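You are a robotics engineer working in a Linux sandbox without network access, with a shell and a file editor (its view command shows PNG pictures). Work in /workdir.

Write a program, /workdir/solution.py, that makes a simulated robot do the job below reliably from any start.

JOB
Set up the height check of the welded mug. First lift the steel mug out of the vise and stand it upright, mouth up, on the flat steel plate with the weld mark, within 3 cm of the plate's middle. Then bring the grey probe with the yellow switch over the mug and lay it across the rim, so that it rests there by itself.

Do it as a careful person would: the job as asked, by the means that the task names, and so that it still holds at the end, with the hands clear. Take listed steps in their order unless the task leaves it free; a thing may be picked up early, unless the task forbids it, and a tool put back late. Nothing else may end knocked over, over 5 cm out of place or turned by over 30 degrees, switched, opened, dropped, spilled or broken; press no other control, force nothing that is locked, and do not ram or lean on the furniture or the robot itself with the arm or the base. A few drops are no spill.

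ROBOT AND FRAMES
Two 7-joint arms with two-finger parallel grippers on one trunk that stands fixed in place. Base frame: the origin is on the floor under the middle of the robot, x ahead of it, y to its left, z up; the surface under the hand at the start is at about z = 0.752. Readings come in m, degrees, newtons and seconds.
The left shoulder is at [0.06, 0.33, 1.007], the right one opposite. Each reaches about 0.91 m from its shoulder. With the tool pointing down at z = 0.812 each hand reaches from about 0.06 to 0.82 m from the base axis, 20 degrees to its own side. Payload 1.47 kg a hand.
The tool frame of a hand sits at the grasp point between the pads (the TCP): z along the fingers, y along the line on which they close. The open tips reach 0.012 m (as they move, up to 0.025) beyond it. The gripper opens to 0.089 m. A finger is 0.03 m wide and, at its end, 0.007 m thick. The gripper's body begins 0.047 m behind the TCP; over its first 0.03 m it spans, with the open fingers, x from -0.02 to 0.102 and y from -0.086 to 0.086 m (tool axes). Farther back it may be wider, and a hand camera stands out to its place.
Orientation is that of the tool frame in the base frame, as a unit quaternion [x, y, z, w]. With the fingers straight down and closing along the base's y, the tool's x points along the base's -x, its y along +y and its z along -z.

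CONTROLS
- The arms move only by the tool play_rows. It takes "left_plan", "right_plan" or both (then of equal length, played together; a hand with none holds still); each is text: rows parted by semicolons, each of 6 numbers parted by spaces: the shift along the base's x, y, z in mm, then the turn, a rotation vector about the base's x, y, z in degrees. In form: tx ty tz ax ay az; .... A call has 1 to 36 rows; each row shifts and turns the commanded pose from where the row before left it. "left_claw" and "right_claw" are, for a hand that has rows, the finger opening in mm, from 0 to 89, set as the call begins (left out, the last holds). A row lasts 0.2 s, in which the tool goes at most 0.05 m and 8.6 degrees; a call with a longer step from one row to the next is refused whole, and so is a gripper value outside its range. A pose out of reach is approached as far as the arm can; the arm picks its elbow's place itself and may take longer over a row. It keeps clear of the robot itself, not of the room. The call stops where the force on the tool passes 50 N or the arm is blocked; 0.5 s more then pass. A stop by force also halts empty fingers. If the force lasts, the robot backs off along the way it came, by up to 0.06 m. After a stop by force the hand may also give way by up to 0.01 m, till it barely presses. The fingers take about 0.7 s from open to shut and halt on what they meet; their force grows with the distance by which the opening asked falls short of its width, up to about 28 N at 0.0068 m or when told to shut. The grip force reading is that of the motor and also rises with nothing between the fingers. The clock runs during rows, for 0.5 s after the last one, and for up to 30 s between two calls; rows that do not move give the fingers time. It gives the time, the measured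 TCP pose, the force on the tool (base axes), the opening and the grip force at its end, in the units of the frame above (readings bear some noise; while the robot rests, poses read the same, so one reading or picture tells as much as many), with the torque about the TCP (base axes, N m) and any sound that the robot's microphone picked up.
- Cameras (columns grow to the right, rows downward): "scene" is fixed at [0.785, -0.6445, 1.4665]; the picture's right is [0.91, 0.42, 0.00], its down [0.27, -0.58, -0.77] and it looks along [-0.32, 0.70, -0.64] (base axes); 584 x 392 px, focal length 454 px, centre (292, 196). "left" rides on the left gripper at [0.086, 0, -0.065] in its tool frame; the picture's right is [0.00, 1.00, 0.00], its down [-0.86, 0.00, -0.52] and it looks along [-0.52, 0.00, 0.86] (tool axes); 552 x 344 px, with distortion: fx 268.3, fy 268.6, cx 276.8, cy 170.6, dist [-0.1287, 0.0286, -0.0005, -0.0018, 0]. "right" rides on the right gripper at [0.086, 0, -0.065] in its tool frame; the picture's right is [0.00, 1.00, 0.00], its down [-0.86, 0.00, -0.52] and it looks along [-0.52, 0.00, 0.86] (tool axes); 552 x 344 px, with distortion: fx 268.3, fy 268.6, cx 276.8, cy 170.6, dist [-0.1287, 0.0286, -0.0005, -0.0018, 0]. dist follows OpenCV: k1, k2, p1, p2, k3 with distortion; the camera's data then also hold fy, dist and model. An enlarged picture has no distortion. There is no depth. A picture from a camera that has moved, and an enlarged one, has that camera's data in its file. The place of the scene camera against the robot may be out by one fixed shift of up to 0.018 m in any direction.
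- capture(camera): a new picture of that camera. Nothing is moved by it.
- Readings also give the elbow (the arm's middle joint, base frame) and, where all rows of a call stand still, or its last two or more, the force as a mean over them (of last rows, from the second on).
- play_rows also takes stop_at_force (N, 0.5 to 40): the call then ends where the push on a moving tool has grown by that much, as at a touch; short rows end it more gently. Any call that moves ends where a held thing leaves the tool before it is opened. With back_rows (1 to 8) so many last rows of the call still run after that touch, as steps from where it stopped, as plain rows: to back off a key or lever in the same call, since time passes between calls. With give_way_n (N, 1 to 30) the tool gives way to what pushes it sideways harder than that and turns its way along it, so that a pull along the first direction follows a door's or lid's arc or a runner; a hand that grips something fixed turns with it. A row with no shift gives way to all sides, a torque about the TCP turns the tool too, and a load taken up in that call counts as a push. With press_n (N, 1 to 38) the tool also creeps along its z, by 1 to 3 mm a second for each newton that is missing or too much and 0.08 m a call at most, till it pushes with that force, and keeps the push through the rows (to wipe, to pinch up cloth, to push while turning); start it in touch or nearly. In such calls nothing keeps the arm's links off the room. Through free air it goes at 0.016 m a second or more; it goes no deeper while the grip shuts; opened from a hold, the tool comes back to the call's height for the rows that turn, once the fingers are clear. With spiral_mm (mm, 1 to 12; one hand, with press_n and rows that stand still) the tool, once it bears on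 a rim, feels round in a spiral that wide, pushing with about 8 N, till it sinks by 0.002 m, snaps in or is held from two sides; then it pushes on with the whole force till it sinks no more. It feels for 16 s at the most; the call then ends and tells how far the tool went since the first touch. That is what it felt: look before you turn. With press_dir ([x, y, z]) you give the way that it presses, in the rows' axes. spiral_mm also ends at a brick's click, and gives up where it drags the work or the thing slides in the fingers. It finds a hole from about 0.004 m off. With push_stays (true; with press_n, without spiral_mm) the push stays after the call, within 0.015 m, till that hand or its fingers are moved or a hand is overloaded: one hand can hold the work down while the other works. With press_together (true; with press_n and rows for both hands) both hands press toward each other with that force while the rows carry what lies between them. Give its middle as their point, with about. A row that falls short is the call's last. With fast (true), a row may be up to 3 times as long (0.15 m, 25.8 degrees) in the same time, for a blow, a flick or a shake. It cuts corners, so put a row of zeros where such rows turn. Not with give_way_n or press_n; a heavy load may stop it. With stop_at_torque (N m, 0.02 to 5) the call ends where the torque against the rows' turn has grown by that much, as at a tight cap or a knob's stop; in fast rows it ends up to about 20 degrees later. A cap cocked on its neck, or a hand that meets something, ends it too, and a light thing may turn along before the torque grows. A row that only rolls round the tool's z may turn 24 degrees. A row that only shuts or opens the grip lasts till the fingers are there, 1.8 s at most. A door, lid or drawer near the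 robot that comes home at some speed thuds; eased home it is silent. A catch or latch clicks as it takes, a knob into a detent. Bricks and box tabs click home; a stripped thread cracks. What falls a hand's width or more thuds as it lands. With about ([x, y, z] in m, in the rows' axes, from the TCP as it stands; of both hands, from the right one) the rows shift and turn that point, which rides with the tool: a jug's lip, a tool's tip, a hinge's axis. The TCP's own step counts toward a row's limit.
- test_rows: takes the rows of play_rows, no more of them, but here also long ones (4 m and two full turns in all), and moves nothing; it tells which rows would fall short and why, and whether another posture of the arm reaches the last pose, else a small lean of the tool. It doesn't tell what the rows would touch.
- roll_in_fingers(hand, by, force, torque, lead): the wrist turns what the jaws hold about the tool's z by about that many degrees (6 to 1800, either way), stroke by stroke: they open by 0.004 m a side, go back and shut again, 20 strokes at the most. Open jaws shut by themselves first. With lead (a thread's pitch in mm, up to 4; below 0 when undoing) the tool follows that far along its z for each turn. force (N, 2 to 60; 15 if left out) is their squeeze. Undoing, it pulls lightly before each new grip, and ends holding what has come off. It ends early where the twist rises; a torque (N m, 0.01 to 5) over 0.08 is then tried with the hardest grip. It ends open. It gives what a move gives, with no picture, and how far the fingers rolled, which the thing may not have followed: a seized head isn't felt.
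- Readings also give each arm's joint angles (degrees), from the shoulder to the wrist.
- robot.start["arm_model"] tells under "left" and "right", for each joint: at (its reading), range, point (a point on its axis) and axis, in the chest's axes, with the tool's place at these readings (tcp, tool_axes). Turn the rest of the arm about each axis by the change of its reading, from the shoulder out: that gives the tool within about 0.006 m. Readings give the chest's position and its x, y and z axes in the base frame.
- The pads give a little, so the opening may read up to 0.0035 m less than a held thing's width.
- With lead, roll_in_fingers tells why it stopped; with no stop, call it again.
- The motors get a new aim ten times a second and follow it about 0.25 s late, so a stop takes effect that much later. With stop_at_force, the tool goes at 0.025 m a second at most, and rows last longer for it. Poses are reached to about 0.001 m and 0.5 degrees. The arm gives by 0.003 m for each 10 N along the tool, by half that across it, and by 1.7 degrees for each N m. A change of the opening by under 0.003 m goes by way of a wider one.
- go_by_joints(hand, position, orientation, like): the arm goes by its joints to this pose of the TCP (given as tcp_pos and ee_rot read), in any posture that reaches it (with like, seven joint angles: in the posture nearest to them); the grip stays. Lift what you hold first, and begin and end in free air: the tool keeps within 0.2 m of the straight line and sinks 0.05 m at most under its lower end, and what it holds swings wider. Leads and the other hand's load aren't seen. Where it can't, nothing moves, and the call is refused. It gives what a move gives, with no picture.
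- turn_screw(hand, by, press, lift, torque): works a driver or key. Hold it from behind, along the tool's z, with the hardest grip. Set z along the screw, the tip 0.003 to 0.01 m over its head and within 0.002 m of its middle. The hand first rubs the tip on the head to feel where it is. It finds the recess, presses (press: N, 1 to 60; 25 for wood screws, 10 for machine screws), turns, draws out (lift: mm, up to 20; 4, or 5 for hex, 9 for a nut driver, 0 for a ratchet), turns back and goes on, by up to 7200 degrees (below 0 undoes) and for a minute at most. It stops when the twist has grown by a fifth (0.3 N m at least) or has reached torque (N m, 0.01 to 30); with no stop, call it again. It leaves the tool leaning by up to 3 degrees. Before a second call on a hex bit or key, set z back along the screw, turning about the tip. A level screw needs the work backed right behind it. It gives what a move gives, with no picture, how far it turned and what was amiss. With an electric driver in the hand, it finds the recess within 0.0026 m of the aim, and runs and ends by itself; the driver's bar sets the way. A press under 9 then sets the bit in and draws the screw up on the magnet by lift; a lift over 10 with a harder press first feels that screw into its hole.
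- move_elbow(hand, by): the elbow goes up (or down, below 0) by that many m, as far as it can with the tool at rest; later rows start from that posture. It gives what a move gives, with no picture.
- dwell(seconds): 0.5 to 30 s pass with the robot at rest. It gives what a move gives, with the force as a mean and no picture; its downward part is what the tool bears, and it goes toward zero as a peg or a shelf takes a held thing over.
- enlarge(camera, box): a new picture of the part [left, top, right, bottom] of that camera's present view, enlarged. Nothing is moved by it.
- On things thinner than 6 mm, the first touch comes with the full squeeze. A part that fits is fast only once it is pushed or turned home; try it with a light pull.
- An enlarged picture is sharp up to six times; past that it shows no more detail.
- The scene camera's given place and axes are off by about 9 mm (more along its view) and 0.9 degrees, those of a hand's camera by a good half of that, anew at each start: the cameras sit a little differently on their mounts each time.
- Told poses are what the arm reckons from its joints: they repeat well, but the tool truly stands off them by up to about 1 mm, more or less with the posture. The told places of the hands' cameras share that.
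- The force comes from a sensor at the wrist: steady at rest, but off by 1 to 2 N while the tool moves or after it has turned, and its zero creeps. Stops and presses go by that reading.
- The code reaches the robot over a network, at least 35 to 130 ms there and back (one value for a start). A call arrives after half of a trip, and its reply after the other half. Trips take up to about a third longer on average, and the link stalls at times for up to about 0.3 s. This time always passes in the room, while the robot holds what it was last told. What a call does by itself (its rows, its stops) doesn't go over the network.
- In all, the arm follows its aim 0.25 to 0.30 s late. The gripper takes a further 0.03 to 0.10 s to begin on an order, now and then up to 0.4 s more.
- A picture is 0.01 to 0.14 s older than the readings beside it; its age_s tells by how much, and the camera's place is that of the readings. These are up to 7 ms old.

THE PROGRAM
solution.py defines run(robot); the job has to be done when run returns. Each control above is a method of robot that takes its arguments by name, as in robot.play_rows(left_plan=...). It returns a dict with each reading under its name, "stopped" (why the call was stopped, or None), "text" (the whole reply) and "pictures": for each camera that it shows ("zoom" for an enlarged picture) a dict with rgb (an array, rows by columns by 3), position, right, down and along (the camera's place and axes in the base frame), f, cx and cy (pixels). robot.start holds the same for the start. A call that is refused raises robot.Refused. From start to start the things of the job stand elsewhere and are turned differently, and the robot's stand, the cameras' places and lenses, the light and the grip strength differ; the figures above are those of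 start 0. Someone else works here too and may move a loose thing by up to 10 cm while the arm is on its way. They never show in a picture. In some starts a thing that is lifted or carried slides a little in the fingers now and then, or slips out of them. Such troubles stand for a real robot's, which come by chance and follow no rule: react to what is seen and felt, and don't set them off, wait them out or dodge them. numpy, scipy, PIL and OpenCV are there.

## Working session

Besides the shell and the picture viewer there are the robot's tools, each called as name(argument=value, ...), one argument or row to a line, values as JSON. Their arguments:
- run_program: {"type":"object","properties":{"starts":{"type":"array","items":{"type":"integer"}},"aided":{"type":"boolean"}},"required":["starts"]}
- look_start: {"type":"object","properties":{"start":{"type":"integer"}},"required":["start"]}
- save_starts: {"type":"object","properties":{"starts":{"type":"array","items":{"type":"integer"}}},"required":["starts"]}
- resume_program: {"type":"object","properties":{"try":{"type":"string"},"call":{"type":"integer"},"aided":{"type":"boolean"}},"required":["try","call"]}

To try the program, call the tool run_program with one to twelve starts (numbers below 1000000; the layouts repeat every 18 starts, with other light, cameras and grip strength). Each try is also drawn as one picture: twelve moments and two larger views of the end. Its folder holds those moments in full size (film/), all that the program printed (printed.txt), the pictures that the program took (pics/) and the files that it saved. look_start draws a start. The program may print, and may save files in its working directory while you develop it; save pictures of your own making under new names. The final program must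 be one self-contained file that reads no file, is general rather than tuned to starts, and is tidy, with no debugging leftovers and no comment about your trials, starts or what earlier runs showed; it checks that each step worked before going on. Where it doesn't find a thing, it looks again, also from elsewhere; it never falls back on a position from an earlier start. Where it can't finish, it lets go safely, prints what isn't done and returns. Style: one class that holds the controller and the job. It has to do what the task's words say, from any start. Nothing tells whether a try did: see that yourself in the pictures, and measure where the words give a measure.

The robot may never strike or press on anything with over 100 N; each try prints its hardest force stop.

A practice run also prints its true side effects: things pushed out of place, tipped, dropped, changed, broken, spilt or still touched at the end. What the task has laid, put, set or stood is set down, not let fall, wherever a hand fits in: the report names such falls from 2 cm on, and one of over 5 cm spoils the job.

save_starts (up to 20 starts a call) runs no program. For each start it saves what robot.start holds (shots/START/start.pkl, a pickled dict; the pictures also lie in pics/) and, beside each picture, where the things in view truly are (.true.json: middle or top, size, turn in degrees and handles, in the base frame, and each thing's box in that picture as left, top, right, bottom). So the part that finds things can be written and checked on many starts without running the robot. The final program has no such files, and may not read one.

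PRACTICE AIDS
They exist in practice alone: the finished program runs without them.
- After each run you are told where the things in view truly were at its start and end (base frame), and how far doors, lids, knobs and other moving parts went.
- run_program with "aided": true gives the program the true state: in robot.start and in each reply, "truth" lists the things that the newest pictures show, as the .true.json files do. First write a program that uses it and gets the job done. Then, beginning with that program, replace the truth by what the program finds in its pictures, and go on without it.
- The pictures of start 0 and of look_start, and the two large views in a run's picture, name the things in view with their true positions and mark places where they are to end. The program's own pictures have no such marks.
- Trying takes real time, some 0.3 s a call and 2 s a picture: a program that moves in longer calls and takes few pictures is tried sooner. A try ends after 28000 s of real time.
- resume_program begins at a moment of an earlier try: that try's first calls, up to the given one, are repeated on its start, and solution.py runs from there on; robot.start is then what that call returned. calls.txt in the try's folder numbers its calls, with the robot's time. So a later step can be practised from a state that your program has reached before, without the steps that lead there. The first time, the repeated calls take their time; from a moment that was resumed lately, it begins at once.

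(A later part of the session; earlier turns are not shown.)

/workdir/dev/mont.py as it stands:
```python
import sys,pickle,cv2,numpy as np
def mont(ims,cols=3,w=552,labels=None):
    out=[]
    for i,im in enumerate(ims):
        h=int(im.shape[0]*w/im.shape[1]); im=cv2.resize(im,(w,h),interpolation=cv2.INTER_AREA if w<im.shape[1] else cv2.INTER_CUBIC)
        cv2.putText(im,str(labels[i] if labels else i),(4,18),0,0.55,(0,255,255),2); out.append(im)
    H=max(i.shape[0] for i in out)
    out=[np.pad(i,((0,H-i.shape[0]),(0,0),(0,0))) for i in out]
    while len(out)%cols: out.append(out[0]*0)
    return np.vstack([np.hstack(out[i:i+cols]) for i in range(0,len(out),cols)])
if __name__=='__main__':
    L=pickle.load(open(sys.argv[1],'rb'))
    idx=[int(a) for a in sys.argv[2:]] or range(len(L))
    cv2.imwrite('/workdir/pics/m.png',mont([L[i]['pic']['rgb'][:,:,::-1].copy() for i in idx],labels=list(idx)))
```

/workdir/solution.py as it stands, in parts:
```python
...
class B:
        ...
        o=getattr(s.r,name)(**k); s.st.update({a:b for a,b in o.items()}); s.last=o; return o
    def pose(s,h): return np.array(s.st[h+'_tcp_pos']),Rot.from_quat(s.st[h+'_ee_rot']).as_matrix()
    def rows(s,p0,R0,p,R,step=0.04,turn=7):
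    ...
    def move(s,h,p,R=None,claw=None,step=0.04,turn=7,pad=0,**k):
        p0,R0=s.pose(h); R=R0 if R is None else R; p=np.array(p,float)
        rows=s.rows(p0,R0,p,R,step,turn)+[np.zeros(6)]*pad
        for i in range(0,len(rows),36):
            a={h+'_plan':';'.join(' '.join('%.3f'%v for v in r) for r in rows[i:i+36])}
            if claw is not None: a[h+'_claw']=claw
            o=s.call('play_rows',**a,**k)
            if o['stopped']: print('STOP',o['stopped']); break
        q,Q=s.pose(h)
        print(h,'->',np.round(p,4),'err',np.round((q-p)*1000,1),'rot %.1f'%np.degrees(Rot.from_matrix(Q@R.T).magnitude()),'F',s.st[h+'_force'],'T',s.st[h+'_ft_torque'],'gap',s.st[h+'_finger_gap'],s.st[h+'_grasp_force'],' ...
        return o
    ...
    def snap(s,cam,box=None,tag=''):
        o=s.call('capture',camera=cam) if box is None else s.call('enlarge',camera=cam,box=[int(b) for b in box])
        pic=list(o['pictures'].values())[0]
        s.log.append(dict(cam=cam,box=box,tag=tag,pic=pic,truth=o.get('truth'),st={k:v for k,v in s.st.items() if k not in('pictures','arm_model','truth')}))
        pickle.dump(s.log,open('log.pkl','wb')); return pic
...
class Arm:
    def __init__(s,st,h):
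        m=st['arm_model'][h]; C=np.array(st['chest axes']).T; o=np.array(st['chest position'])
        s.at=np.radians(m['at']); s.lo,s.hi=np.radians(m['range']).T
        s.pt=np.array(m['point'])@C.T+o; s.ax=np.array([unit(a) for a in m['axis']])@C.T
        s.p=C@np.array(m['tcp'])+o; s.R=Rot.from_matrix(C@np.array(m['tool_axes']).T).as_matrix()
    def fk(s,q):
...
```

```bash
cd /workdir
sed -n 1,14p runs/007_start40/long.txt | grep -- '->' | cut -c1-220; grep -A30 "probe at" runs/007_start36/long.txt | cut -c1-200 | head -12; python3 - <<'E'
import sys; sys.path.insert(0,'dev')
from mont import *
L=pickle.load(open('runs/007_start36/log.pkl','rb'))
cv2.imwrite('pics/m.png',mont([l['pic']['rgb'][:,:,::-1].copy() for l in (L[1],L[-2],L[-1])]))
E
```

```text
left -> [0.3  0.4  1.15] err [-0.1  0.7  0.1] rot 0.0 F [0.0, -0.4, -0.3] T [0.06, -0.01, 0.01] gap 0.0887 0.0 q [43.5, -52.3, -28.1, 119.3, -23.2, 108.1, -162.2] t 2.2 []
right -> [ 0.6579 -0.0917  0.8791] err [ 0.3 -0.1 -0.6] rot 0.6 F [1.6, -1.9, -0.1] T [0.19, 0.13, 0.26] gap 0.0887 0.0 q [-15.5, 30.9, 44.3, 115.7, -122.4, 37.4, 122.7] t 9.1 []
right -> [ 0.725  -0.0917  0.8355] err [-0.3  0.4 -0.2] rot 0.4 F [-0.3, 0.0, 0.0] T [0.0, -0.02, 0.01] gap 0.0887 0.0 q [-10.9, 45.7, 39.8, 100.5, -125.4, 37.8, 117.3] t 13.1 []
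right -> [ 0.7247 -0.0913  0.8353] err [-0.5  2.4  0.6] rot 0.4 F [-0.4, 3.1, 0.0] T [-0.06, 0.01, 0.11] gap 0.0695 28.6 q [-10.6, 45.7, 39.9, 100.5, -125.6, 38.0, 117.4] t 15.2 []
right -> [ 0.703  -0.0917  0.8355] err [0.  2.3 0.4] rot 0.6 F [1.0, 5.5, 0.0] T [-0.02, 0.04, 0.32] gap 0.0695 28.0 q [-11.7, 42.7, 40.6, 105.3, -126.9, 38.5, 120.4] t 16.9 []
right -> [ 0.703  -0.0894  0.8359] err [-0.1  0.  -0.1] rot 0.0 F [0.1, 0.0, 0.0] T [0.0, 0.01, 0.0] gap 0.0887 0.0 q [-11.7, 42.7, 40.5, 105.3, -126.9, 38.4, 120.4] t 19.4 []
right -> [ 0.725  -0.0917  0.8355] err [ 1.  -5.3 -1. ] rot 1.0 F [-0.6, 0.5, 0.3] T [-0.03, -0.01, -0.06] gap 0.0887 0.0 q [-10.9, 45.6, 39.4, 100.6, -125.2, 38.0, 117.6] t 21.0 []
right -> [ 0.726  -0.097   0.8345] err [-2.9  8.3  2.2] rot 0.9 F [-2.1, 6.1, 2.1] T [0.08, 0.06, 0.19] gap 0.0695 27.7 q [-10.7, 45.5, 39.8, 100.6, -125.4, 37.7, 117.5] t 23.2 []
probe at 55.6  | | rel [[-5.0, -0.0, 12.0]] 0.06
left -> [0.7452 0.0699 0.7799] err [0.  0.1 0.2] rot 0.0 F [0.4, -0.4, 0.4] T [0.02, 0.1, 0.01] gap 0.04 27.5 q [7.2, 54.9, 21.3, 75.5, -41.0, 36.5, 46.7] t 57.7 []
grip 57.7  | probe ([0.745, 0.069, 0.767], 0.0, 0) | rel [[-5.0, 1.0, 12.0]] 0.04
left -> [0.725 0.07  0.83 ] err [-0.5 -0.4 -0.2] rot 0.0 F [0.3, 0.1, -1.4] T [-0.01, 0.04, 0.0] gap 0.04 28.0 q [4.5, 46.8, 24.9, 82.3, -40.8, 39.0, 47.5] t 59.1 []
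lift 59.1  | probe ([0.725, 0.069, 0.817], 0.0, 0) | rel [[-4.0, 1.0, 12.0]] 0.04
STOP stopped in row 3 (left hand): the held thing left the tool; the commanded pose is now the measured one
left -> [0.705 0.07  0.88 ] err [ 0.5  0.3 -0.4] rot 0.2 F [0.2, 0.0, 0.4] T [0.0, 0.05, 0.0] gap 0.0 21.8 q [2.7, 39.3, 27.3, 86.7, -37.7, 42.1, 46.2] t 61.1 []
lift 61.1 stopped in row 3 (left hand): the held thing left the tool; the commanded pose is now the  | probe ([0.772, 0.177, 0.772], -5.0, 90) | rel [[22.0, -108.0, 124.0]] 0.0
LOST 63.7  | | rel [[22.0, -108.0, 124.0]] 0.0
```

View /workdir/pics/m.png

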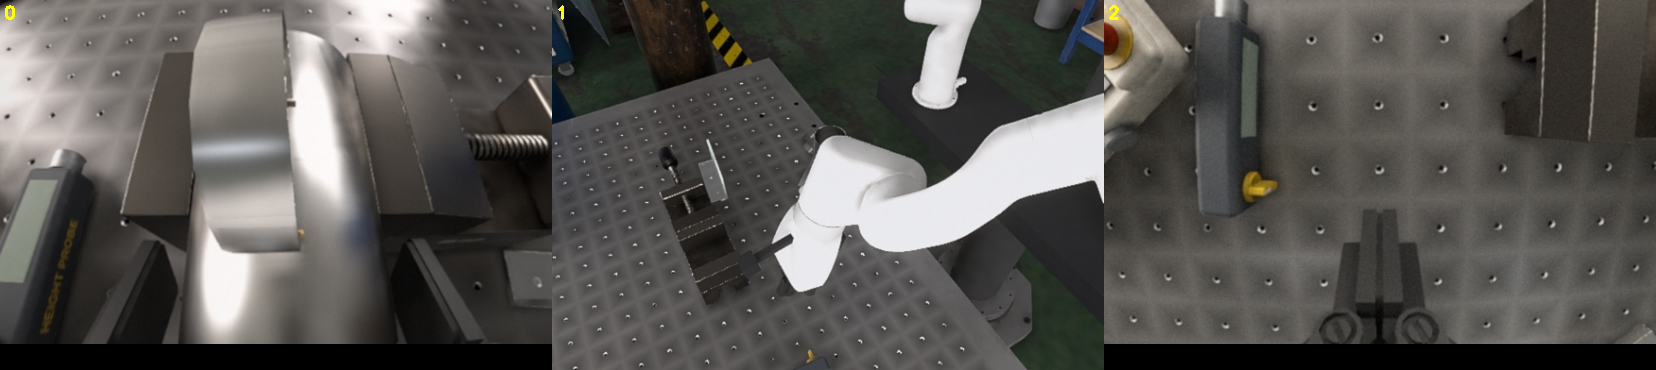

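```bash
cd /workdir
cat > dev/c1.py <<'E'
import sys; sys.path.insert(0,'dev')
from base import *
def view(pic):
    rgb=pic['rgb']; f=pic['f']; c=np.array([pic['cx'],pic['cy']])-0.5
    ok=np.ones(rgb.shape[:2],np.uint8)
    if 'dist' in pic:
        K=np.array([[f,0,c[0]],[0,pic['fy'],c[1]],[0,0,1]]); c=c+[44,24]
        K2=np.array([[f,0,c[0]],[0,f,c[1]],[0,0,1]])
        m=cv2.initUndistortRectifyMap(K,np.array(pic['dist'],float),None,K2,(rgb.shape[1]+88,rgb.shape[0]+48),cv2.CV_32FC1)
        rgb=cv2.remap(rgb,*m,cv2.INTER_CUBIC,borderMode=cv2.BORDER_REPLICATE); ok=cv2.remap(ok,*m,cv2.INTER_NEAREST)
    R=Rot.from_matrix(np.column_stack([pic['right'],pic['down'],pic['along']])).as_matrix()
    return dict(rgb=rgb,f=f,c=c,ok=ok,R=R,p=np.array(pic['position']))
def pj(v,P):
    d=(P-v['p'])@v['R']; return v['c']+v['f']*d[...,:2]/d[...,2:],d[...,2]
if __name__=='__main__':
    out=[]
    for s,c in((0,'right'),(7,'right'),(5,'left'),(0,'scene'),(13,'scene'),(3,'scene')):
        v=view(pickle.load(open(f'shots/{s}/start.pkl','rb'))['pictures'][c])
        X,Y=np.meshgrid(np.arange(0.35,0.85,0.001),np.arange(-0.4,0.1,0.001)+(0.55 if s==5 else 0))
        u,z=pj(v,np.dstack([X,Y,X*0+0.752])); u=u.astype(np.float32)
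        out.append(cv2.remap(v['rgb'],u[...,0],u[...,1],cv2.INTER_CUBIC)[:500,:500,::-1])
    cv2.imwrite('pics/m.png',np.vstack([np.hstack(out[:3]),np.hstack(out[3:])]))
E
python3 dev/c1.py
```

```text
(no output)
```

View /workdir/pics/m.png

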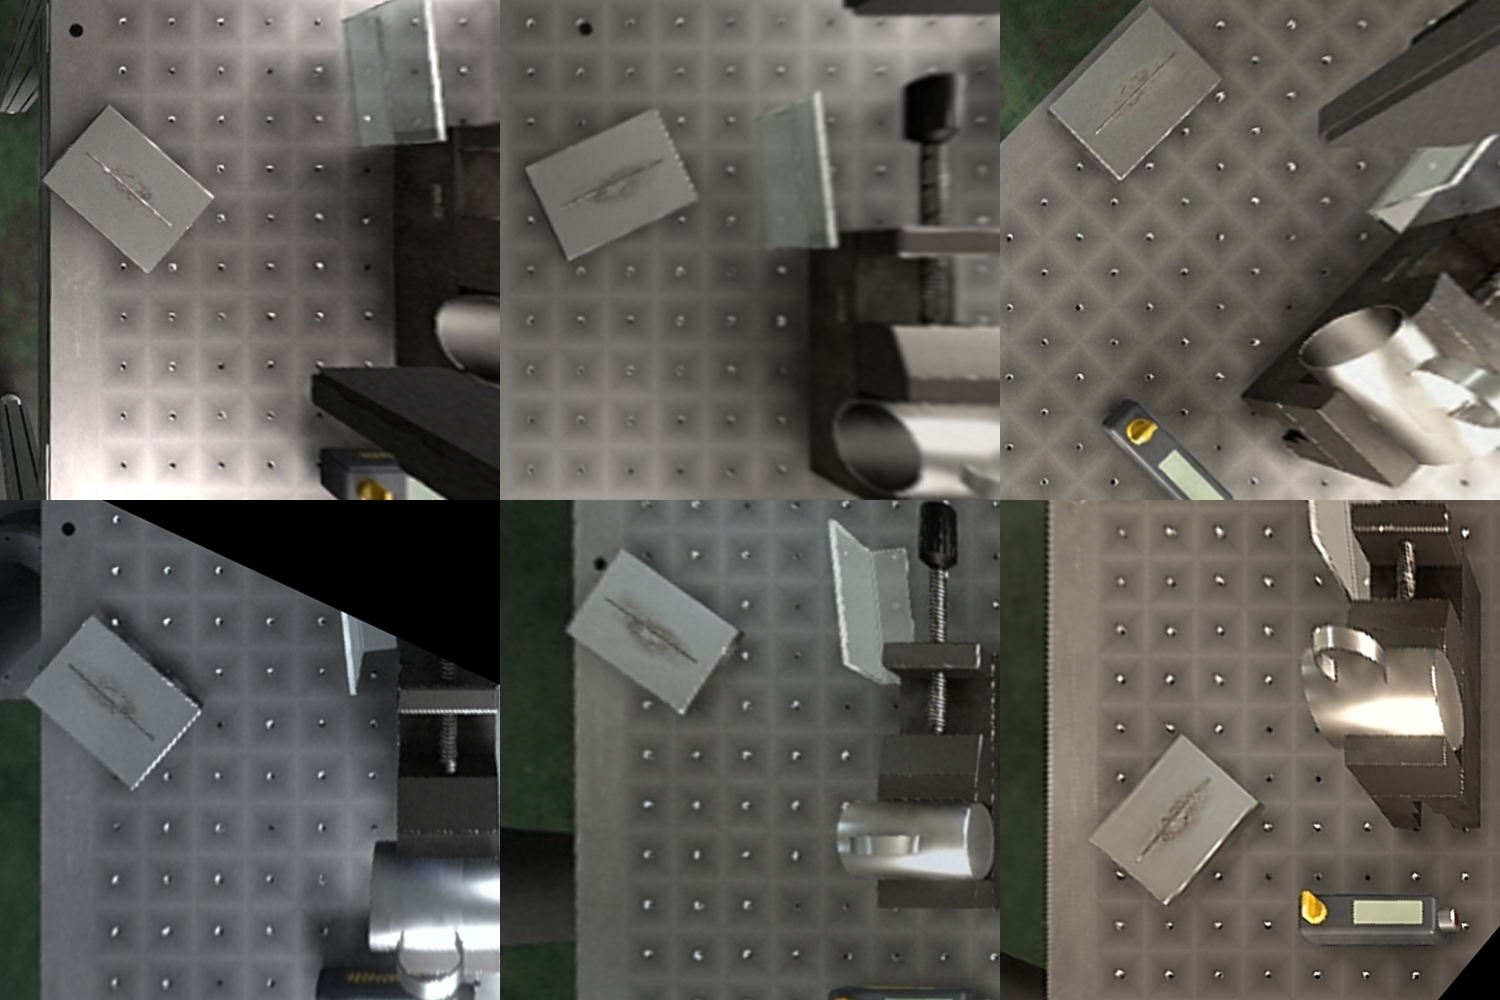

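save_starts(
  starts=[18,19,20,21,22,23,24,25,26,27,28,29,30,31,32,33,34,35,36,41],
)

```text
shots/18: start.pkl, pics/000_scene.true.json, pics/000_right.true.json, pics/000_left.true.json
shots/19: start.pkl, pics/000_scene.true.json, pics/000_right.true.json, pics/000_left.true.json
shots/20: start.pkl, pics/000_scene.true.json, pics/000_right.true.json, pics/000_left.true.json
shots/21: start.pkl, pics/000_scene.true.json, pics/000_right.true.json, pics/000_left.true.json
shots/22: start.pkl, pics/000_scene.true.json, pics/000_right.true.json, pics/000_left.true.json
shots/23: start.pkl, pics/000_scene.true.json, pics/000_right.true.json, pics/000_left.true.json
shots/24: start.pkl, pics/000_scene.true.json, pics/000_right.true.json, pics/000_left.true.json
shots/25: start.pkl, pics/000_scene.true.json, pics/000_right.true.json, pics/000_left.true.json
shots/26: start.pkl, pics/000_scene.true.json, pics/000_right.true.json, pics/000_left.true.json
shots/27: start.pkl, pics/000_scene.true.json, pics/000_right.true.json, pics/000_left.true.json
shots/28: start.pkl, pics/000_scene.true.json, pics/000_right.true.json, pics/000_left.true.json
shots/29: start.pkl, pics/000_scene.true.json, pics/000_right.true.json, pics/000_left.true.json
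shots/30: start.pkl, pics/000_scene.true.json, pics/000_right.true.json, pics/000_left.true.json
shots/31: start.pkl, pics/000_scene.true.json, pics/000_right.true.json, pics/000_left.true.json
shots/32: start.pkl, pics/000_scene.true.json, pics/000_right.true.json, pics/000_left.true.json
shots/33: start.pkl, pics/000_scene.true.json, pics/000_right.true.json, pics/000_left.true.json
shots/34: start.pkl, pics/000_scene.true.json, pics/000_right.true.json, pics/000_left.true.json
shots/35: start.pkl, pics/000_scene.true.json, pics/000_right.true.json, pics/000_left.true.json
shots/36: start.pkl, pics/000_scene.true.json, pics/000_right.true.json, pics/000_left.true.json
shots/41: start.pkl, pics/000_scene.true.json, pics/000_right.true.json, pics/000_left.true.json
```

```bash
cd /workdir
cat > dev/s0_head.py <<'E'
"""Stand the steel mug on the weld test plate and lay the height probe across its rim.

Things are found by matching their outlines in several pictures at once, after the cameras have
been trued on the hole grid of the table. Poses are 4 x 4 matrices in the base frame; lengths are
in metres and angles in degrees.
"""
import itertools
from types import SimpleNamespace

import cv2
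import numpy as np
from scipy.spatial.transform import Rotation

X, Y, Z = np.eye(3)
NONE = np.zeros(3)
HANDS = {"left": 1, "right": -1}

TABLE = 0.752
HOLE_PITCH = 0.05
PLATE = np.array([0.140, 0.100, 0.012])     # frame: middle, x along the weld
PROBE = np.array([0.135, 0.040, 0.030])     # frame: middle of the body, x to the nose, z to the display
MUG_RADIUS, MUG_HEIGHT = 0.035, 0.110       # frame: middle of the body, z to the mouth, x to the handle
HANDLE_REACH, HANDLE_WIDTH = 0.074, 0.015
VISE_AXIS, VISE_TOP = TABLE + 0.0845, TABLE + 0.092
VISE_OVERHANG = 0.020                       # of the mug's mouth, before the jaws

EDGE_BINS = 12                              # channels of a feature map: edge directions, then these
YELLOW, VISIBLE = EDGE_BINS, EDGE_BINS + 1


def unit(v):
    v = np.asarray(v)
    return v / (np.linalg.norm(v, axis=-1, keepdims=True) + 1e-9)


def shift(offset):
    pose = np.eye(4)
    pose[:3, 3] = offset
    return pose


def turn(axis, degrees):
    return nudge(np.r_[NONE, np.radians(degrees) * unit(axis)])


def nudge(steps):
    """Poses from rows of a shift and a rotation vector in radians."""
    steps = np.asarray(steps, float)
    poses = np.zeros(steps.shape[:-1] + (4, 4))
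    poses[..., :3, :3] = Rotation.from_rotvec(steps[..., 3:]).as_matrix()
    poses[..., :3, 3] = steps[..., :3]
    poses[..., 3, 3] = 1
    return poses


def frame(origin, z, x):
    """The pose with this z axis whose x axis is nearest to x."""
    pose, z = shift(origin), unit(z)
    y = unit(np.cross(z, x))
    pose[:3, :3] = np.column_stack([np.cross(y, z), y, z])
    return pose


def place(pose, points):
    return points @ pose[:3, :3].T + pose[:3, 3]


def between(a, b):
    """The shift and the rotation vector (degrees), in base axes, that lead from pose a to pose b."""
    return b[:3, 3] - a[:3, 3], Rotation.from_matrix(b[:3, :3] @ a[:3, :3].T).as_rotvec(degrees=True)


def lattice(*axes):
    return np.array(list(itertools.product(*axes)), float)


def block(low, high):
    """Points spread through a box."""
    return lattice(*np.linspace(low, high, 3).T)


def ball(centre, radius):
    return centre + radius * unit(block([-1] * 3, [1] * 3))


def ring(count, first=0.0, last=360.0):
    """Pairs of the outward and the forward direction along an arc about z."""
    angles = np.radians(first + (np.arange(count) + 0.5) * (last - first) / count)
    return [(X * np.cos(a) + Y * np.sin(a), Y * np.cos(a) - X * np.sin(a)) for a in angles]


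def mark(point, along=X, faces=NONE, backs=NONE, swell=0.0, weight=1.0, channel=-1, margin=0.0):
    """One sample of an outline, in sight where the normal `faces` is turned to the eye (less
    `margin`) and `backs` away from it. On a round surface it lies `swell` beside its point."""
    return np.r_[point, along, faces, backs, swell, weight, channel, margin]


def stroke(a, b, **kind):
    count = max(2, round(np.linalg.norm(b - a) / 0.01))
    return [mark(a + (b - a) * (i + 0.5) / count, unit(b - a), **kind) for i in range(count)]


def rectangle(middle, half_x, half_y, **kind):
    corners = [middle + [sx * half_x, sy * half_y, 0] for sx, sy in ((1, 1), (-1, 1), (-1, -1), (1, -1))]
    return [m for i in range(4) for m in stroke(corners[i - 1], corners[i], **kind)]


def plate_outline():
    half = PLATE / 2
    marks = rectangle(half[2] * Z, half[0], half[1])
    for side, along in ((X, Y), (-X, Y), (Y, X), (-Y, X)):
        foot = (side - Z) * half
        marks += stroke(foot - along * half, foot + along * half, faces=side, margin=-0.3, weight=0.4)
    return np.array(marks + stroke(half[2] * Z - 0.045 * X, half[2] * Z + 0.045 * X, weight=0.6))


def probe_outline():
    rounding = 0.004
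    core = PROBE / 2 - rounding
    top = PROBE[2] / 2
    marks = []
    for faces, backs in itertools.permutations((X, -X, Y, -Y, Z, -Z), 2):
        if faces @ backs == 0:
            middle, along = (faces + backs) * core, np.cross(faces, backs)
            marks += stroke(middle - along * core, middle + along * core,
                            faces=faces, backs=backs, swell=rounding)
    marks += rectangle(np.array([0.0245, 0, top]), 0.034, 0.0115, faces=Z, margin=-0.15, weight=1.5)
    marks += [mark([-0.048, 0, top + 0.003] + 0.007 * out, faces=Z, margin=0.5, channel=YELLOW, weight=3.0)
              for out, _ in ring(6)]
    return np.array(marks)


def mug_outline(handle):
    half, rounding = MUG_HEIGHT / 2, 0.004
    marks = []
    for out, along in ring(24):
        rim = (MUG_RADIUS - 0.0005) * out + half * Z
        marks += [mark(rim, along, faces=Z, weight=1.5), mark(rim, along, faces=out, backs=Z, weight=1.5)]
        foot = (MUG_RADIUS - rounding) * out - (half - rounding) * Z
        marks += [mark(foot, along, faces=out, backs=-Z, swell=rounding),
                  mark(foot, -along, faces=-Z, backs=out, swell=rounding)]
    for end in (1, -1):
        marks += stroke(-end * (half - rounding) * Z, end * (half - rounding) * Z, swell=MUG_RADIUS, weight=0.8)
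    if handle:
        bow = 0.0265
        for side, (out, along) in itertools.product((1, -1), ring(9, -105, 105)):
            point = [HANDLE_REACH - bow + bow * out[0], side * HANDLE_WIDTH / 2, 0.002 + bow * out[1]]
            marks.append(mark(point, along[[0, 2, 1]], faces=X, margin=0.6, weight=0.7))
    return np.array(marks)


OUTLINES = {"plate": plate_outline(), "probe": probe_outline(),
            "mug": mug_outline(handle=True), "cup": mug_outline(handle=False)}
SOLIDS = {
    "plate": [block(-PLATE / 2, PLATE / 2)],
    "probe": [block(-PROBE / 2, PROBE / 2), block([-0.060, -0.012, 0.015], [-0.036, 0.012, 0.030]),
              block([0.067, -0.008, -0.008], [0.084, 0.008, 0.008])],
    "mug": [np.array([MUG_RADIUS * out + z * MUG_HEIGHT * Z for out, _ in ring(16) for z in (-0.5, 0, 0.5)]),
            block([MUG_RADIUS, -HANDLE_WIDTH / 2, -0.024], [HANDLE_REACH, HANDLE_WIDTH / 2, 0.028])]}


def hand_solids(gap):
    """Point sets in the tool frame: two fingertips, two knuckles, two links, body, camera, wrist."""
    tip = fingertip(gap)
    parts = [([-0.015, 0, -0.015], [0.015, 0.008, tip]), ([-0.015, 0, -0.047], [0.015, 0.020, tip - 0.030]),
             ([-0.020, -gap / 2, -0.090], [0.020, 0.040, -0.047])]
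    solids = [(block(low, high) + gap / 2 * Y) * [1, side, 1] for low, high in parts for side in (1, -1)]
    return solids + [block([-0.038, -0.050, -0.160], [0.038, 0.050, -0.075]),
                     block([0.065, -0.025, -0.110], [0.102, 0.025, -0.047]),
                     np.r_[ball(-0.17 * Z, 0.05), ball(-0.25 * Z, 0.05)]]


def fingertip(gap):
    """How far the tips reach beyond the TCP at this opening."""
    return 0.025 - 0.013 * (gap / 0.089) ** 2.5


E
cat > dev/s1_eyes.py <<'E'
class HeightCheck:
    """The controller and the job."""

    def __init__(self, robot):
        self.robot = robot
        self.state = dict(robot.start)
        self.chain = {hand: self.read_chain(hand) for hand in HANDS}
        self.command = {hand: self.tool(hand) for hand in HANDS}
        self.mounts = {camera: np.zeros(6) for camera in (*HANDS, "scene")}
        self.grid = None
        self.grid_views = []
        self.known = {}
        self.vise = None

    # ------------------------------------------------------------------ readings

    def call(self, control, **arguments):
        reply = getattr(self.robot, control)(**arguments)
        self.state.update(reply)
        return reply

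    def tool(self, hand):
        pose = shift(self.state[hand + "_tcp_pos"])
        pose[:3, :3] = Rotation.from_quat(self.state[hand + "_ee_rot"]).as_matrix()
        return pose

    def gap(self, hand):
        return self.state[hand + "_finger_gap"]

    def joints(self, hand):
        return np.radians(self.state[hand + "_joint angles"])

    def read_chain(self, hand):
        model = self.state["arm_model"][hand]
        axes = np.array(self.state["chest axes"])
        chest = frame(self.state["chest position"], axes[2], axes[0])
        low, high = np.radians(model["range"]).T
        return SimpleNamespace(
            at=np.radians(model["at"]), low=low, high=high, points=place(chest, np.array(model["point"])),
            axes=unit(model["axis"]) @ chest[:3, :3].T,
            tool=chest @ frame(model["tcp"], model["tool_axes"][2], model["tool_axes"][0]))

    def forward(self, hand, joints):
        """The tool's pose, and a point on each joint's axis and its direction."""
        chain = self.chain[hand]
        links = nudge(np.c_[np.zeros((7, 3)), chain.axes * (joints - chain.at)[:, None]])
        links[:, :3, 3] = chain.points - np.einsum("nij,nj->ni", links[:, :3, :3], chain.points)
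        links = np.array(list(itertools.accumulate(links, np.matmul)))
        points = np.einsum("nij,nj->ni", links[:, :3, :3], chain.points) + links[:, :3, 3]
        return links[-1] @ chain.tool, points, np.einsum("nij,nj->ni", links[:, :3, :3], chain.axes)

    # ------------------------------------------------------------------ cameras

    def make_view(self, camera, picture):
        """A picture without distortion, with the robot's own parts masked out."""
        rgb, f = np.ascontiguousarray(picture["rgb"]), picture["f"]
        centre = np.array([picture["cx"], picture["cy"]]) - 0.5
        free = np.ones(rgb.shape[:2], np.uint8)
        if np.any(picture.get("dist", 0)):
            border = np.array([44, 24])
            lens = np.array([[f, 0, centre[0]], [0, picture.get("fy", f), centre[1]], [0, 0, 1]])
            centre = centre + border
            pinhole = np.array([[f, 0, centre[0]], [0, f, centre[1]], [0, 0, 1]])
            size = tuple(int(n) for n in rgb.shape[1::-1] + 2 * border)
            warp = cv2.initUndistortRectifyMap(lens, np.array(picture["dist"], float), None, pinhole,
                                               size, cv2.CV_32FC1)
            rgb = cv2.remap(rgb, *warp, cv2.INTER_CUBIC, borderMode=cv2.BORDER_REPLICATE)
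            free = cv2.remap(free, *warp, cv2.INTER_NEAREST)
        view = SimpleNamespace(camera=camera, rgb=rgb, f=f, centre=centre, free=free, maps={},
                               told=frame(picture["position"], picture["along"], picture["right"]))
        for hand in HANDS:
            solids = [place(self.tool(hand), solid) for solid in hand_solids(self.gap(hand))]
            if hand == camera:
                solids = solids[:4]
            else:
                points = self.forward(hand, self.joints(hand))[1][[1, 3, 4, 6]]
                solids += [np.r_[ball(a, 0.06), ball(b, 0.06)] for a, b in zip(points, points[1:])]
            self.mask(view, solids)
        return view

    def mask(self, view, solids):
        for solid in solids:
            pixels, depth = self.project(view, solid)
            if (depth > 0.01).sum() > 2:
                hull = cv2.convexHull(np.clip(pixels[depth > 0.01], -9000, 9000).astype(np.int32))
                cv2.fillConvexPoly(view.free, hull, 0)
                cv2.polylines(view.free, [hull], True, 0, 7)

    def eye(self, view):
        return view.told @ nudge(self.mounts[view.camera])

    def project(self, view, points):
        eye = self.eye(view)
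        local = (points - eye[:3, 3]) @ eye[:3, :3]
        return view.centre + view.f * local[..., :2] / np.maximum(local[..., 2:], 1e-3), local[..., 2]

    def find_holes(self, view):
        """The rays, in the camera's frame, to the small spots on the table that may be its holes."""
        step = 0.002
        xs, ys = np.meshgrid(np.arange(0.0, 1.2, step), np.arange(-1.0, 1.0, step))
        plane = np.dstack([xs, ys, np.full_like(xs, TABLE)])
        pixels, depth = self.project(view, plane)
        pixels = np.where(depth[..., None] > 0.01, pixels, -9).astype(np.float32)
        grey = cv2.GaussianBlur(cv2.cvtColor(view.rgb, cv2.COLOR_RGB2GRAY), (0, 0), 0.5)
        top = cv2.remap(grey, pixels, None, cv2.INTER_LINEAR)
        free = cv2.erode(cv2.remap(view.free, pixels, None, cv2.INTER_NEAREST), np.ones((13, 13)))
        steep = unit(self.eye(view)[:3, 3] - plane)[..., 2] > 0.5
        ground = cv2.medianBlur(top, 9).astype(np.float32)
        spots = cv2.GaussianBlur(np.sqrt(np.maximum(np.abs(top - ground) / (ground + 15) - 0.03, 0)), (0, 0), 1.6)
        around = cv2.circle(np.zeros((17, 17), np.uint8), (8, 8), 7, 1, 2)
        peaks = (spots == cv2.dilate(spots, np.ones((9, 9)))) & (spots > 0.08) & (free > 0) & steep
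        rows, columns = np.nonzero(peaks & (spots > 1.8 * cv2.dilate(spots, around)))
        weight = cv2.blur(spots ** 2, (5, 5))[rows, columns]
        middles = [cv2.blur(spots ** 2 * axis, (5, 5))[rows, columns] / weight for axis in (xs, ys)]
        rays = place(np.linalg.inv(self.eye(view)), np.c_[middles[0], middles[1], np.full(len(rows), TABLE)])
        return unit(rays)

    @staticmethod
    def on_table(eye, rays):
        rays = rays @ eye[:3, :3].T
        return (eye[:3, 3] + rays * ((TABLE - eye[2, 3]) / rays[:, 2:]))[:, :2]

    @staticmethod
    def grid_phase(spots, angle):
        """The mean phase of spots on a hole grid turned by angle (radians), for its two axes."""
        axes = np.array([[np.cos(angle), -np.sin(angle)], [np.sin(angle), np.cos(angle)]])
        return np.exp(2j * np.pi * spots @ axes / HOLE_PITCH), axes

    def true_cameras(self, views):
        """Estimate how each camera sits on its mount, so that all holes seen so far lie on one grid."""
        for view in views:
            view.holes = self.find_holes(view)
            if len(view.holes) < 15:
                continue
            spots = self.on_table(self.eye(view), view.holes)
            spots = spots[np.argsort(np.linalg.norm(spots - np.median(spots, axis=0), axis=1))[:40]]
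            if self.grid is None and view.camera != "scene":
                angle = max(np.radians(np.arange(0, 90, 0.5)),
                            key=lambda a: np.abs(self.grid_phase(spots, a)[0].mean(axis=0)).min())
                phase = self.grid_phase(spots, angle)[0].mean(axis=0)
                if np.abs(phase).min() > 0.5:
                    self.grid = np.r_[np.angle(phase), angle]
            if self.grid is None:
                continue
            if view.camera == "scene" and not self.mounts["scene"].any():
                phase, axes = self.grid_phase(spots, self.grid[2])
                off = np.angle(phase.mean(axis=0) * np.exp(-1j * self.grid[:2])) * HOLE_PITCH / (2 * np.pi)
                self.mounts["scene"][:3] = -view.told[:2, :3].T @ axes @ off
            self.grid_views.append(view)
        if self.grid_views:
            self.fit_grid()

    def fit_grid(self):
        cameras = list(self.mounts)
        spread = np.r_[[9.0] * 3, np.ravel([[0.02] * 3 + [0.02] * 3 if camera == "scene"
                                            else [0.004] * 3 + [0.007] * 3 for camera in cameras])]

        def misses(values):
            mounts, rows = dict(zip(cameras, nudge(values[3:].reshape(-1, 6)))), []
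            for view in self.grid_views:
                eye = view.told @ mounts[view.camera]
                spots = self.on_table(eye, view.holes)
                off = np.angle(self.grid_phase(spots, values[2])[0] * np.exp(-1j * values[:2]))
                far = np.linalg.norm(spots - eye[:2, 3], axis=1, keepdims=True) ** 2 / (eye[2, 3] - TABLE)
                rows.append(off * HOLE_PITCH / (2 * np.pi) / (0.001 + (far + eye[2, 3] - TABLE) / view.f))
            return np.concatenate(rows)

        values = np.r_[self.grid, np.ravel([self.mounts[camera] for camera in cameras])]
        for tolerance in (4, 4, 3, 2, 2, 1, 1, 0.7, 0.7):
            now = misses(values)
            slopes = np.array([(misses(values + 1e-7 * e) - now).ravel() * 1e7 for e in np.eye(len(values))]).T
            weights = np.repeat(1 / (1 + (now ** 2).sum(axis=1) / tolerance ** 2) ** 2, 2)
            pull = np.r_[NONE, values[3:]] / spread ** 2
            values -= np.linalg.solve(slopes.T * weights @ slopes + np.diag(spread ** -2),
                                      slopes.T @ (weights * now.ravel()) + pull)
        self.grid = values[:3]
        self.mounts = dict(zip(cameras, values[3:].reshape(-1, 6)))
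        for view in self.grid_views:
            if view.camera == "scene":      # the grid fixes its place only up to whole pitches
                axes = view.told[:2, :3].T @ self.grid_phase(np.zeros(2), self.grid[2])[1]
                self.mounts["scene"][:3] -= axes @ np.round(self.mounts["scene"][:3] @ axes / HOLE_PITCH) * HOLE_PITCH

    # ------------------------------------------------------------------ matching outlines

    @staticmethod
    def feature_map(view, shrink, reach):
        """For each pixel and channel, how much it speaks for (or against) a mark within reach pixels."""
        if (shrink, reach) in view.maps:
            return view.maps[shrink, reach]
        rgb = cv2.resize(view.rgb, None, fx=1 / shrink, fy=1 / shrink, interpolation=cv2.INTER_AREA)
        rgb = cv2.GaussianBlur(rgb.astype(np.float32), (0, 0), 0.6)
        free = cv2.resize(view.free, rgb.shape[1::-1], interpolation=cv2.INTER_NEAREST)
        light = np.log(rgb.mean(axis=2) + 20)
        dx, dy = cv2.Scharr(light, -1, 1, 0) / 32, cv2.Scharr(light, -1, 0, 1) / 32
        steepness = np.hypot(dx, dy) + 1e-6
        layers = []
        for angle in np.arange(EDGE_BINS) * np.pi / EDGE_BINS:
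            along = np.array([np.cos(angle), np.sin(angle)])
            edge = steepness * ((dy * along[0] - dx * along[1]) / steepness) ** 5
            offsets = np.dstack(np.meshgrid(np.arange(-5, 6), np.arange(-5, 6)))
            line = np.exp(-(offsets @ along / 3.0) ** 2 / 2 - (offsets @ [-along[1], along[0]] / 0.5) ** 2 / 2)
            edge = np.abs(cv2.filter2D((edge / (np.abs(edge) + 0.04)).astype(np.float32), -1, line / line.sum()))
            layers.append(edge * free)
        red, green, blue = np.moveaxis(rgb, 2, 0)
        yellow = (np.minimum(red, green) - blue - np.abs(red - 1.25 * green)) / (red + green + blue + 30)
        layers.append(np.clip((yellow - 0.06) / 0.1, 0, 1) * free)
        for i, layer in enumerate(layers):
            grown = layer
            for step in range(1, reach + 1):
                grown = cv2.dilate(grown, cv2.getStructuringElement(cv2.MORPH_CROSS if step % 2 else cv2.MORPH_RECT, (3, 3)))
                layer = np.maximum(layer, grown * (1 - (step / (reach + 1.5)) ** 2))
            chance = 0.15 + 0.6 * cv2.blur(layer, (25, 25)) if i < EDGE_BINS else 0.4
            layers[i] = (layer - chance) * free
        view.maps[shrink, reach] = np.pad(np.array(layers + [free], np.float32), ((0, 0), (1, 1), (1, 1)))
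        return view.maps[shrink, reach]

    def score(self, outline, poses, views, slack, offsets=NONE[None], channel=None):
        """How well the outline fits all views, give or take slack, for each pose moved by each offset."""
        marks = OUTLINES[outline].astype(np.float32)
        points, along, faces, backs = (marks[:, i:i + 3] for i in (0, 3, 6, 9))
        swell, weight, fixed, margin = marks[:, 12:].T
        total = np.zeros((len(poses), len(offsets)), np.float32)
        for view in views:
            eye = self.eye(view)
            local = (np.linalg.inv(eye) @ poses).astype(np.float32)
            near = np.nonzero(local[:, 2, 3] > 0.04)[0]
            if not len(near):
                continue
            axes, origin = local[near, :3, :3], local[near, None, :3, 3]
            pixel = np.median(origin[:, 0, 2]) / view.f
            shrink = 2 ** max(0, int(np.log2(slack / 3 / pixel) + 0.5))
            features = self.feature_map(view, shrink, min(4, int(slack / (pixel * shrink) + 0.3)))
            sight = -origin @ axes - points
            sight /= np.linalg.norm(sight, axis=2, keepdims=True)
            shown = ((sight * faces).sum(axis=2) + margin >= 0) & ((sight * backs).sum(axis=2) <= 0)
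            beside = np.cross(along, sight)
            across = np.linalg.norm(beside, axis=2, keepdims=True) + 1e-6
            spot = (points + swell[:, None] * beside / across) @ axes.transpose(0, 2, 1) + origin
            way = along @ axes.transpose(0, 2, 1)
            flat = spot[..., :2] / np.maximum(spot[..., 2:], 0.01)
            way = way[..., :2] - flat * way[..., 2:]
            bins = np.rint(np.arctan2(way[..., 1], way[..., 0]) * EDGE_BINS / np.pi).astype(np.int32) % EDGE_BINS
            bins = np.where(fixed < 0, bins, fixed.astype(np.int32)) if channel is None else channel
            weights = weight * shown * np.where(fixed < 0, across[..., 0], 1)
            pixels = ((flat * view.f + view.centre + 0.5) / shrink + 1).astype(np.float32)
            height, width = features.shape[1:]
            for i, offset in enumerate((offsets @ eye[:3, :3]).astype(np.float32)):
                moved = (origin + offset)[..., :2] / (origin + offset)[..., 2:] - origin[..., :2] / origin[..., 2:]
                columns, rows = np.moveaxis((pixels + moved * np.float32(view.f / shrink)).astype(np.int32), 2, 0)
                index = (bins * height + rows.clip(0, height - 1)) * width + columns.clip(0, width - 1)
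                total[near, i] += (features.take(index) * weights).sum(axis=1)
        return total

    def polish(self, outline, pose, views, spread, slacks=(0.006, 0.003, 0.0012), axes=None):
        """The best fit near pose. spread: how far it may be off, along (m) and about (degrees) the axes."""
        random = np.random.default_rng(0)
        axes = shift(pose[:3, 3]) if axes is None else axes
        spread = np.r_[spread[:3], np.radians(spread[3:])]
        rest = np.linalg.inv(axes) @ pose
        mean, scatter = np.zeros(6), np.eye(6)
        for slack in slacks:
            least = np.minimum(1, slack * np.array([1, 1, 1, 18, 18, 18]) / (spread + 1e-9))
            for round_ in range(5):
                tries = random.multivariate_normal(mean, scatter + np.diag(least ** 2) * 0.3 ** (round_ + 0.5), 150)
                fits = self.score(outline, axes @ nudge(tries * spread) @ rest, views, slack)[:, 0]
                best = tries[np.argsort(0.3 * (tries ** 2).sum(axis=1) - fits)[:15]]
                mean, scatter = best.mean(axis=0), np.cov(best.T)
        pose = axes @ nudge(mean * spread) @ rest
        points, sighted = (float(self.score(outline, pose[None], views, slacks[-1], channel=c)[0, 0])
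                           for c in (None, VISIBLE))
        return SimpleNamespace(pose=pose, points=points, sighted=sighted, quality=points / (sighted + 10))

    def search(self, outline, rests, views, places, keep=6):
        """The best separate fits of the outline in the poses `rests`, moved about the given places."""
        offsets = lattice(*[np.arange(-2, 3) * 0.008] * 2, [0])
        poses = np.array([shift(np.r_[spot, 0]) for spot in places])[:, None] @ np.array(rests)
        poses = poses.reshape(-1, 4, 4)
        fits = self.score(outline, poses, views, 0.006, offsets)
        poses[:, :3, 3] += offsets[fits.argmax(axis=1)]
        fits, found = fits.max(axis=1), []
        while len(found) < keep and fits.max() > 0:
            best = poses[fits.argmax()].copy()
            found.append(best)
            alike = np.einsum("nij,ij->n", poses[:, :3, :3], best[:3, :3]) > 2.7
            fits[alike & (np.linalg.norm(poses[:, :3, 3] - best[:3, 3], axis=1) < 0.025)] = 0
        return found

E
cat > dev/off.py <<'E'
import sys,json,pickle,glob,time,os
sys.path.insert(0,'/workdir/dev')
src=''.join(open(f).read() for f in sorted(glob.glob('/workdir/dev/s[0-9]_*.py')))
exec(compile(src,'sol','exec'),globals())
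from mont import mont
np.set_printoptions(precision=3,suppress=True,linewidth=170)
def start(s):
    d=pickle.load(open(f'/workdir/shots/{s}/start.pkl','rb')); T={}
    for c in ['scene','left','right']:
        for t in json.load(open(f'/workdir/shots/{s}/pics/000_{c}.true.json'))['things']: T[t['name']]=t
    j=HeightCheck(SimpleNamespace(start=d)); V=[j.make_view(c,d['pictures'][c]) for c in('left','right','scene')]
    return j,V,T
def truth0(T):
    p=T['weld test plate']; r=T['laser height probe']; m=T['steel mug']
    return dict(plate=shift(p['centre'])@turn(Z,p['yaw']),probe=shift(r['centre'])@turn(Z,r['yaw'])@shift(-0.008*X),
      mug=shift(m['centre'])@turn(Z,m['yaw']-90)@turn(X,-8)@frame(-0.0195*Z,-X,Z))
def draw(j,v,items,box=None,up=1):
    im=v.rgb[:,:,::-1].copy(); im[v.free==0]=im[v.free==0]//2+np.array([60,0,0],np.uint8)
    im=cv2.resize(im,None,fx=up,fy=up,interpolation=cv2.INTER_CUBIC)
    for name,pose,col in items:
        M=OUTLINES[name]; e=place(np.linalg.inv(pose),j.eye(v)[:3,3]); s=unit(e-M[:,:3])
        sh=((s*M[:,6:9]).sum(1)+M[:,15]>=0)&((s*M[:,9:12]).sum(1)<=0)
        P=M[:,:3]+M[:,12:13]*unit(np.cross(M[:,3:6],s))
        u,d=j.project(v,place(pose,P[sh]))
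        for a in (u[d>0.01]+0.5)*up-0.5:
            if np.abs(a).max()<5000: cv2.circle(im,(int(a[0]*16),int(a[1]*16)),20,col,-1,cv2.LINE_AA,4)
    if box is not None:
        u,d=j.project(v,box[0]); r=int(box[1]*v.f/max(d,0.05)*up); u=np.clip((u*up),-3000,3000)
        im=cv2.getRectSubPix(im,(int(2.6*r),2*r),(float(u[0]),float(u[1])))
    return im
E
cat > dev/t1.py <<'E'
from off import *
for s in list(range(12))+[36,41]:
    j,V,T=start(s); t=time.time(); j.true_cameras(V); G=truth0(T)
    r=j.polish('plate',G['plate'],V,[.008,.008,0,0,0,4])
    print(s,[len(v.holes) for v in V],'%.1fs'%(time.time()-t),*[(c[0],(m[:3]*1000).round().tolist(),np.degrees(m[3:]).round(1).tolist()) for c,m in j.mounts.items()],'plate',(r.pose[:2,3]-G['plate'][:2,3])*1000,'%.2f'%r.quality)
L=pickle.load(open('runs/003_start2/log.pkl','rb'))
j,V,T=start(2); G=truth0(T); W=[]
for l in L:
    j.state.update(l['st']); W.append(j.make_view(l['cam'],l['pic']))
j.true_cameras(V+[w for w,l in zip(W,L) if l['box'] is None]); print(j.mounts)
it=[(n,G[n],(0,0,255)) for n in G]
cv2.imwrite('pics/m.png',mont([draw(j,W[i],it) for i in(0,1,2,4,6,8,12,5,11)],w=584))
E
python3 dev/t1.py
```

```text
0 [140, 115, 145] 2.1s ('l', [-1.0, -1.0, 4.0], [0.2, -0.1, -0.2]) ('r', [0.0, 2.0, -4.0], [-0.4, -0.4, -0.1]) ('s', [6.0, 11.0, 19.0], [-0.2, -0.1, 0.1]) plate [ 4.725 -3.096] 0.32
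1 [106, 146, 99] 2.0s ('l', [2.0, -2.0, 1.0], [0.6, -0.2, -0.2]) ('r', [-2.0, -2.0, 5.0], [-0.1, -0.1, 0.2]) ('s', [13.0, -1.0, 5.0], [0.6, -0.0, -0.5]) plate [3.667 2.438] 0.33
2 [97, 125, 153] 2.0s ('l', [-0.0, -5.0, 2.0], [0.4, -0.4, -0.1]) ('r', [3.0, 4.0, 0.0], [0.3, 0.1, -0.1]) ('s', [9.0, 2.0, 18.0], [-0.7, 0.9, 0.5]) plate [3.609 2.047] 0.37
3 [110, 162, 167] 2.0s ('l', [0.0, 5.0, -0.0], [-0.5, -0.1, -0.1]) ('r', [-0.0, -3.0, -4.0], [0.0, -0.0, -0.3]) ('s', [-8.0, -2.0, -13.0], [0.0, -0.2, 0.1]) plate [ 1.614 -1.315] 0.31
4 [106, 116, 104] 1.9s ('l', [-3.0, -5.0, 9.0], [0.0, -0.4, -0.0]) ('r', [2.0, -2.0, 3.0], [-0.1, -0.2, -0.2]) ('s', [2.0, 4.0, 17.0], [-0.2, -0.3, -0.8]) plate [-5.096 -0.472] 0.35
5 [133, 128, 154] 1.9s ('l', [-3.0, -1.0, -5.0], [0.1, 0.3, 0.2]) ('r', [3.0, 3.0, -0.0], [-0.1, 0.1, 0.2]) ('s', [-5.0, 15.0, -1.0], [-0.2, 0.6, -0.7]) plate [-1.549  0.803] 0.34
6 [104, 130, 186] 2.0s ('l', [5.0, 0.0, -3.0], [0.1, 0.2, 0.5]) ('r', [-5.0, 0.0, 3.0], [0.3, -0.3, -0.5]) ('s', [-0.0, -0.0, 0.0], [-0.7, 0.4, -0.1]) plate [3.664 3.005] 0.33
7 [127, 147, 132] 1.9s ('l', [1.0, -2.0, 8.0], [-0.1, -0.0, -0.0]) ('r', [-2.0, -1.0, -4.0], [0.4, -0.2, -0.1]) ('s', [-2.0, 15.0, -1.0], [-0.4, 0.1, -0.1]) plate [ 2.699 -2.779] 0.36
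8 [102, 121, 212] 2.2s ('l', [-0.0, -2.0, 5.0], [0.1, 0.0, 0.3]) ('r', [0.0, 3.0, -4.0], [-0.1, -0.1, -0.3]) ('s', [-14.0, 5.0, -0.0], [-0.4, 0.2, -0.7]) plate [ 0.09  -4.046] 0.34
9 [131, 141, 137] 1.9s ('l', [-2.0, -1.0, -8.0], [0.2, -0.4, -0.3]) ('r', [3.0, 2.0, 6.0], [-0.0, -0.2, 0.3]) ('s', [-2.0, -1.0, 23.0], [0.3, -1.1, 0.7]) plate [4.06  3.768] 0.35
10 [158, 108, 177] 1.9s ('l', [1.0, -0.0, -8.0], [0.1, -0.1, -0.1]) ('r', [-1.0, 0.0, 6.0], [0.1, -0.7, -0.3]) ('s', [8.0, -26.0, 5.0], [0.4, 0.7, 1.4]) plate [-0.081  1.284] 0.16
11 [149, 146, 204] 1.9s ('l', [-0.0, -7.0, 8.0], [-0.1, 0.2, -0.1]) ('r', [0.0, -2.0, 7.0], [0.2, -0.3, 0.1]) ('s', [-2.0, 13.0, -2.0], [0.9, 0.3, 0.2]) plate [-5.546  0.326] 0.40
36 [91, 126, 215] 2.1s ('l', [1.0, -1.0, 9.0], [-0.1, -0.0, -0.0]) ('r', [-1.0, -7.0, 4.0], [0.6, 0.2, -0.1]) ('s', [3.0, 5.0, -7.0], [-0.3, 0.2, 0.1]) plate [-3.256  0.433] 0.35
41 [187, 99, 187] 1.9s ('l', [-0.0, -3.0, -0.0], [-0.0, 0.5, 0.5]) ('r', [-0.0, 2.0, 2.0], [-0.2, 0.0, 0.2]) ('s', [-2.0, 19.0, 1.0], [0.1, -0.2, -1.4]) plate [ 1.765 -2.863] 0.35
{'left': array([ 0.   , -0.007,  0.002,  0.008, -0.01 ,  0.001]), 'right': array([ 0.002,  0.003, -0.002,  0.009, -0.001, -0.   ]), 'scene': array([ 0.01 ,  0.   ,  0.019, -0.013,  0.018,  0.01 ])}
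```

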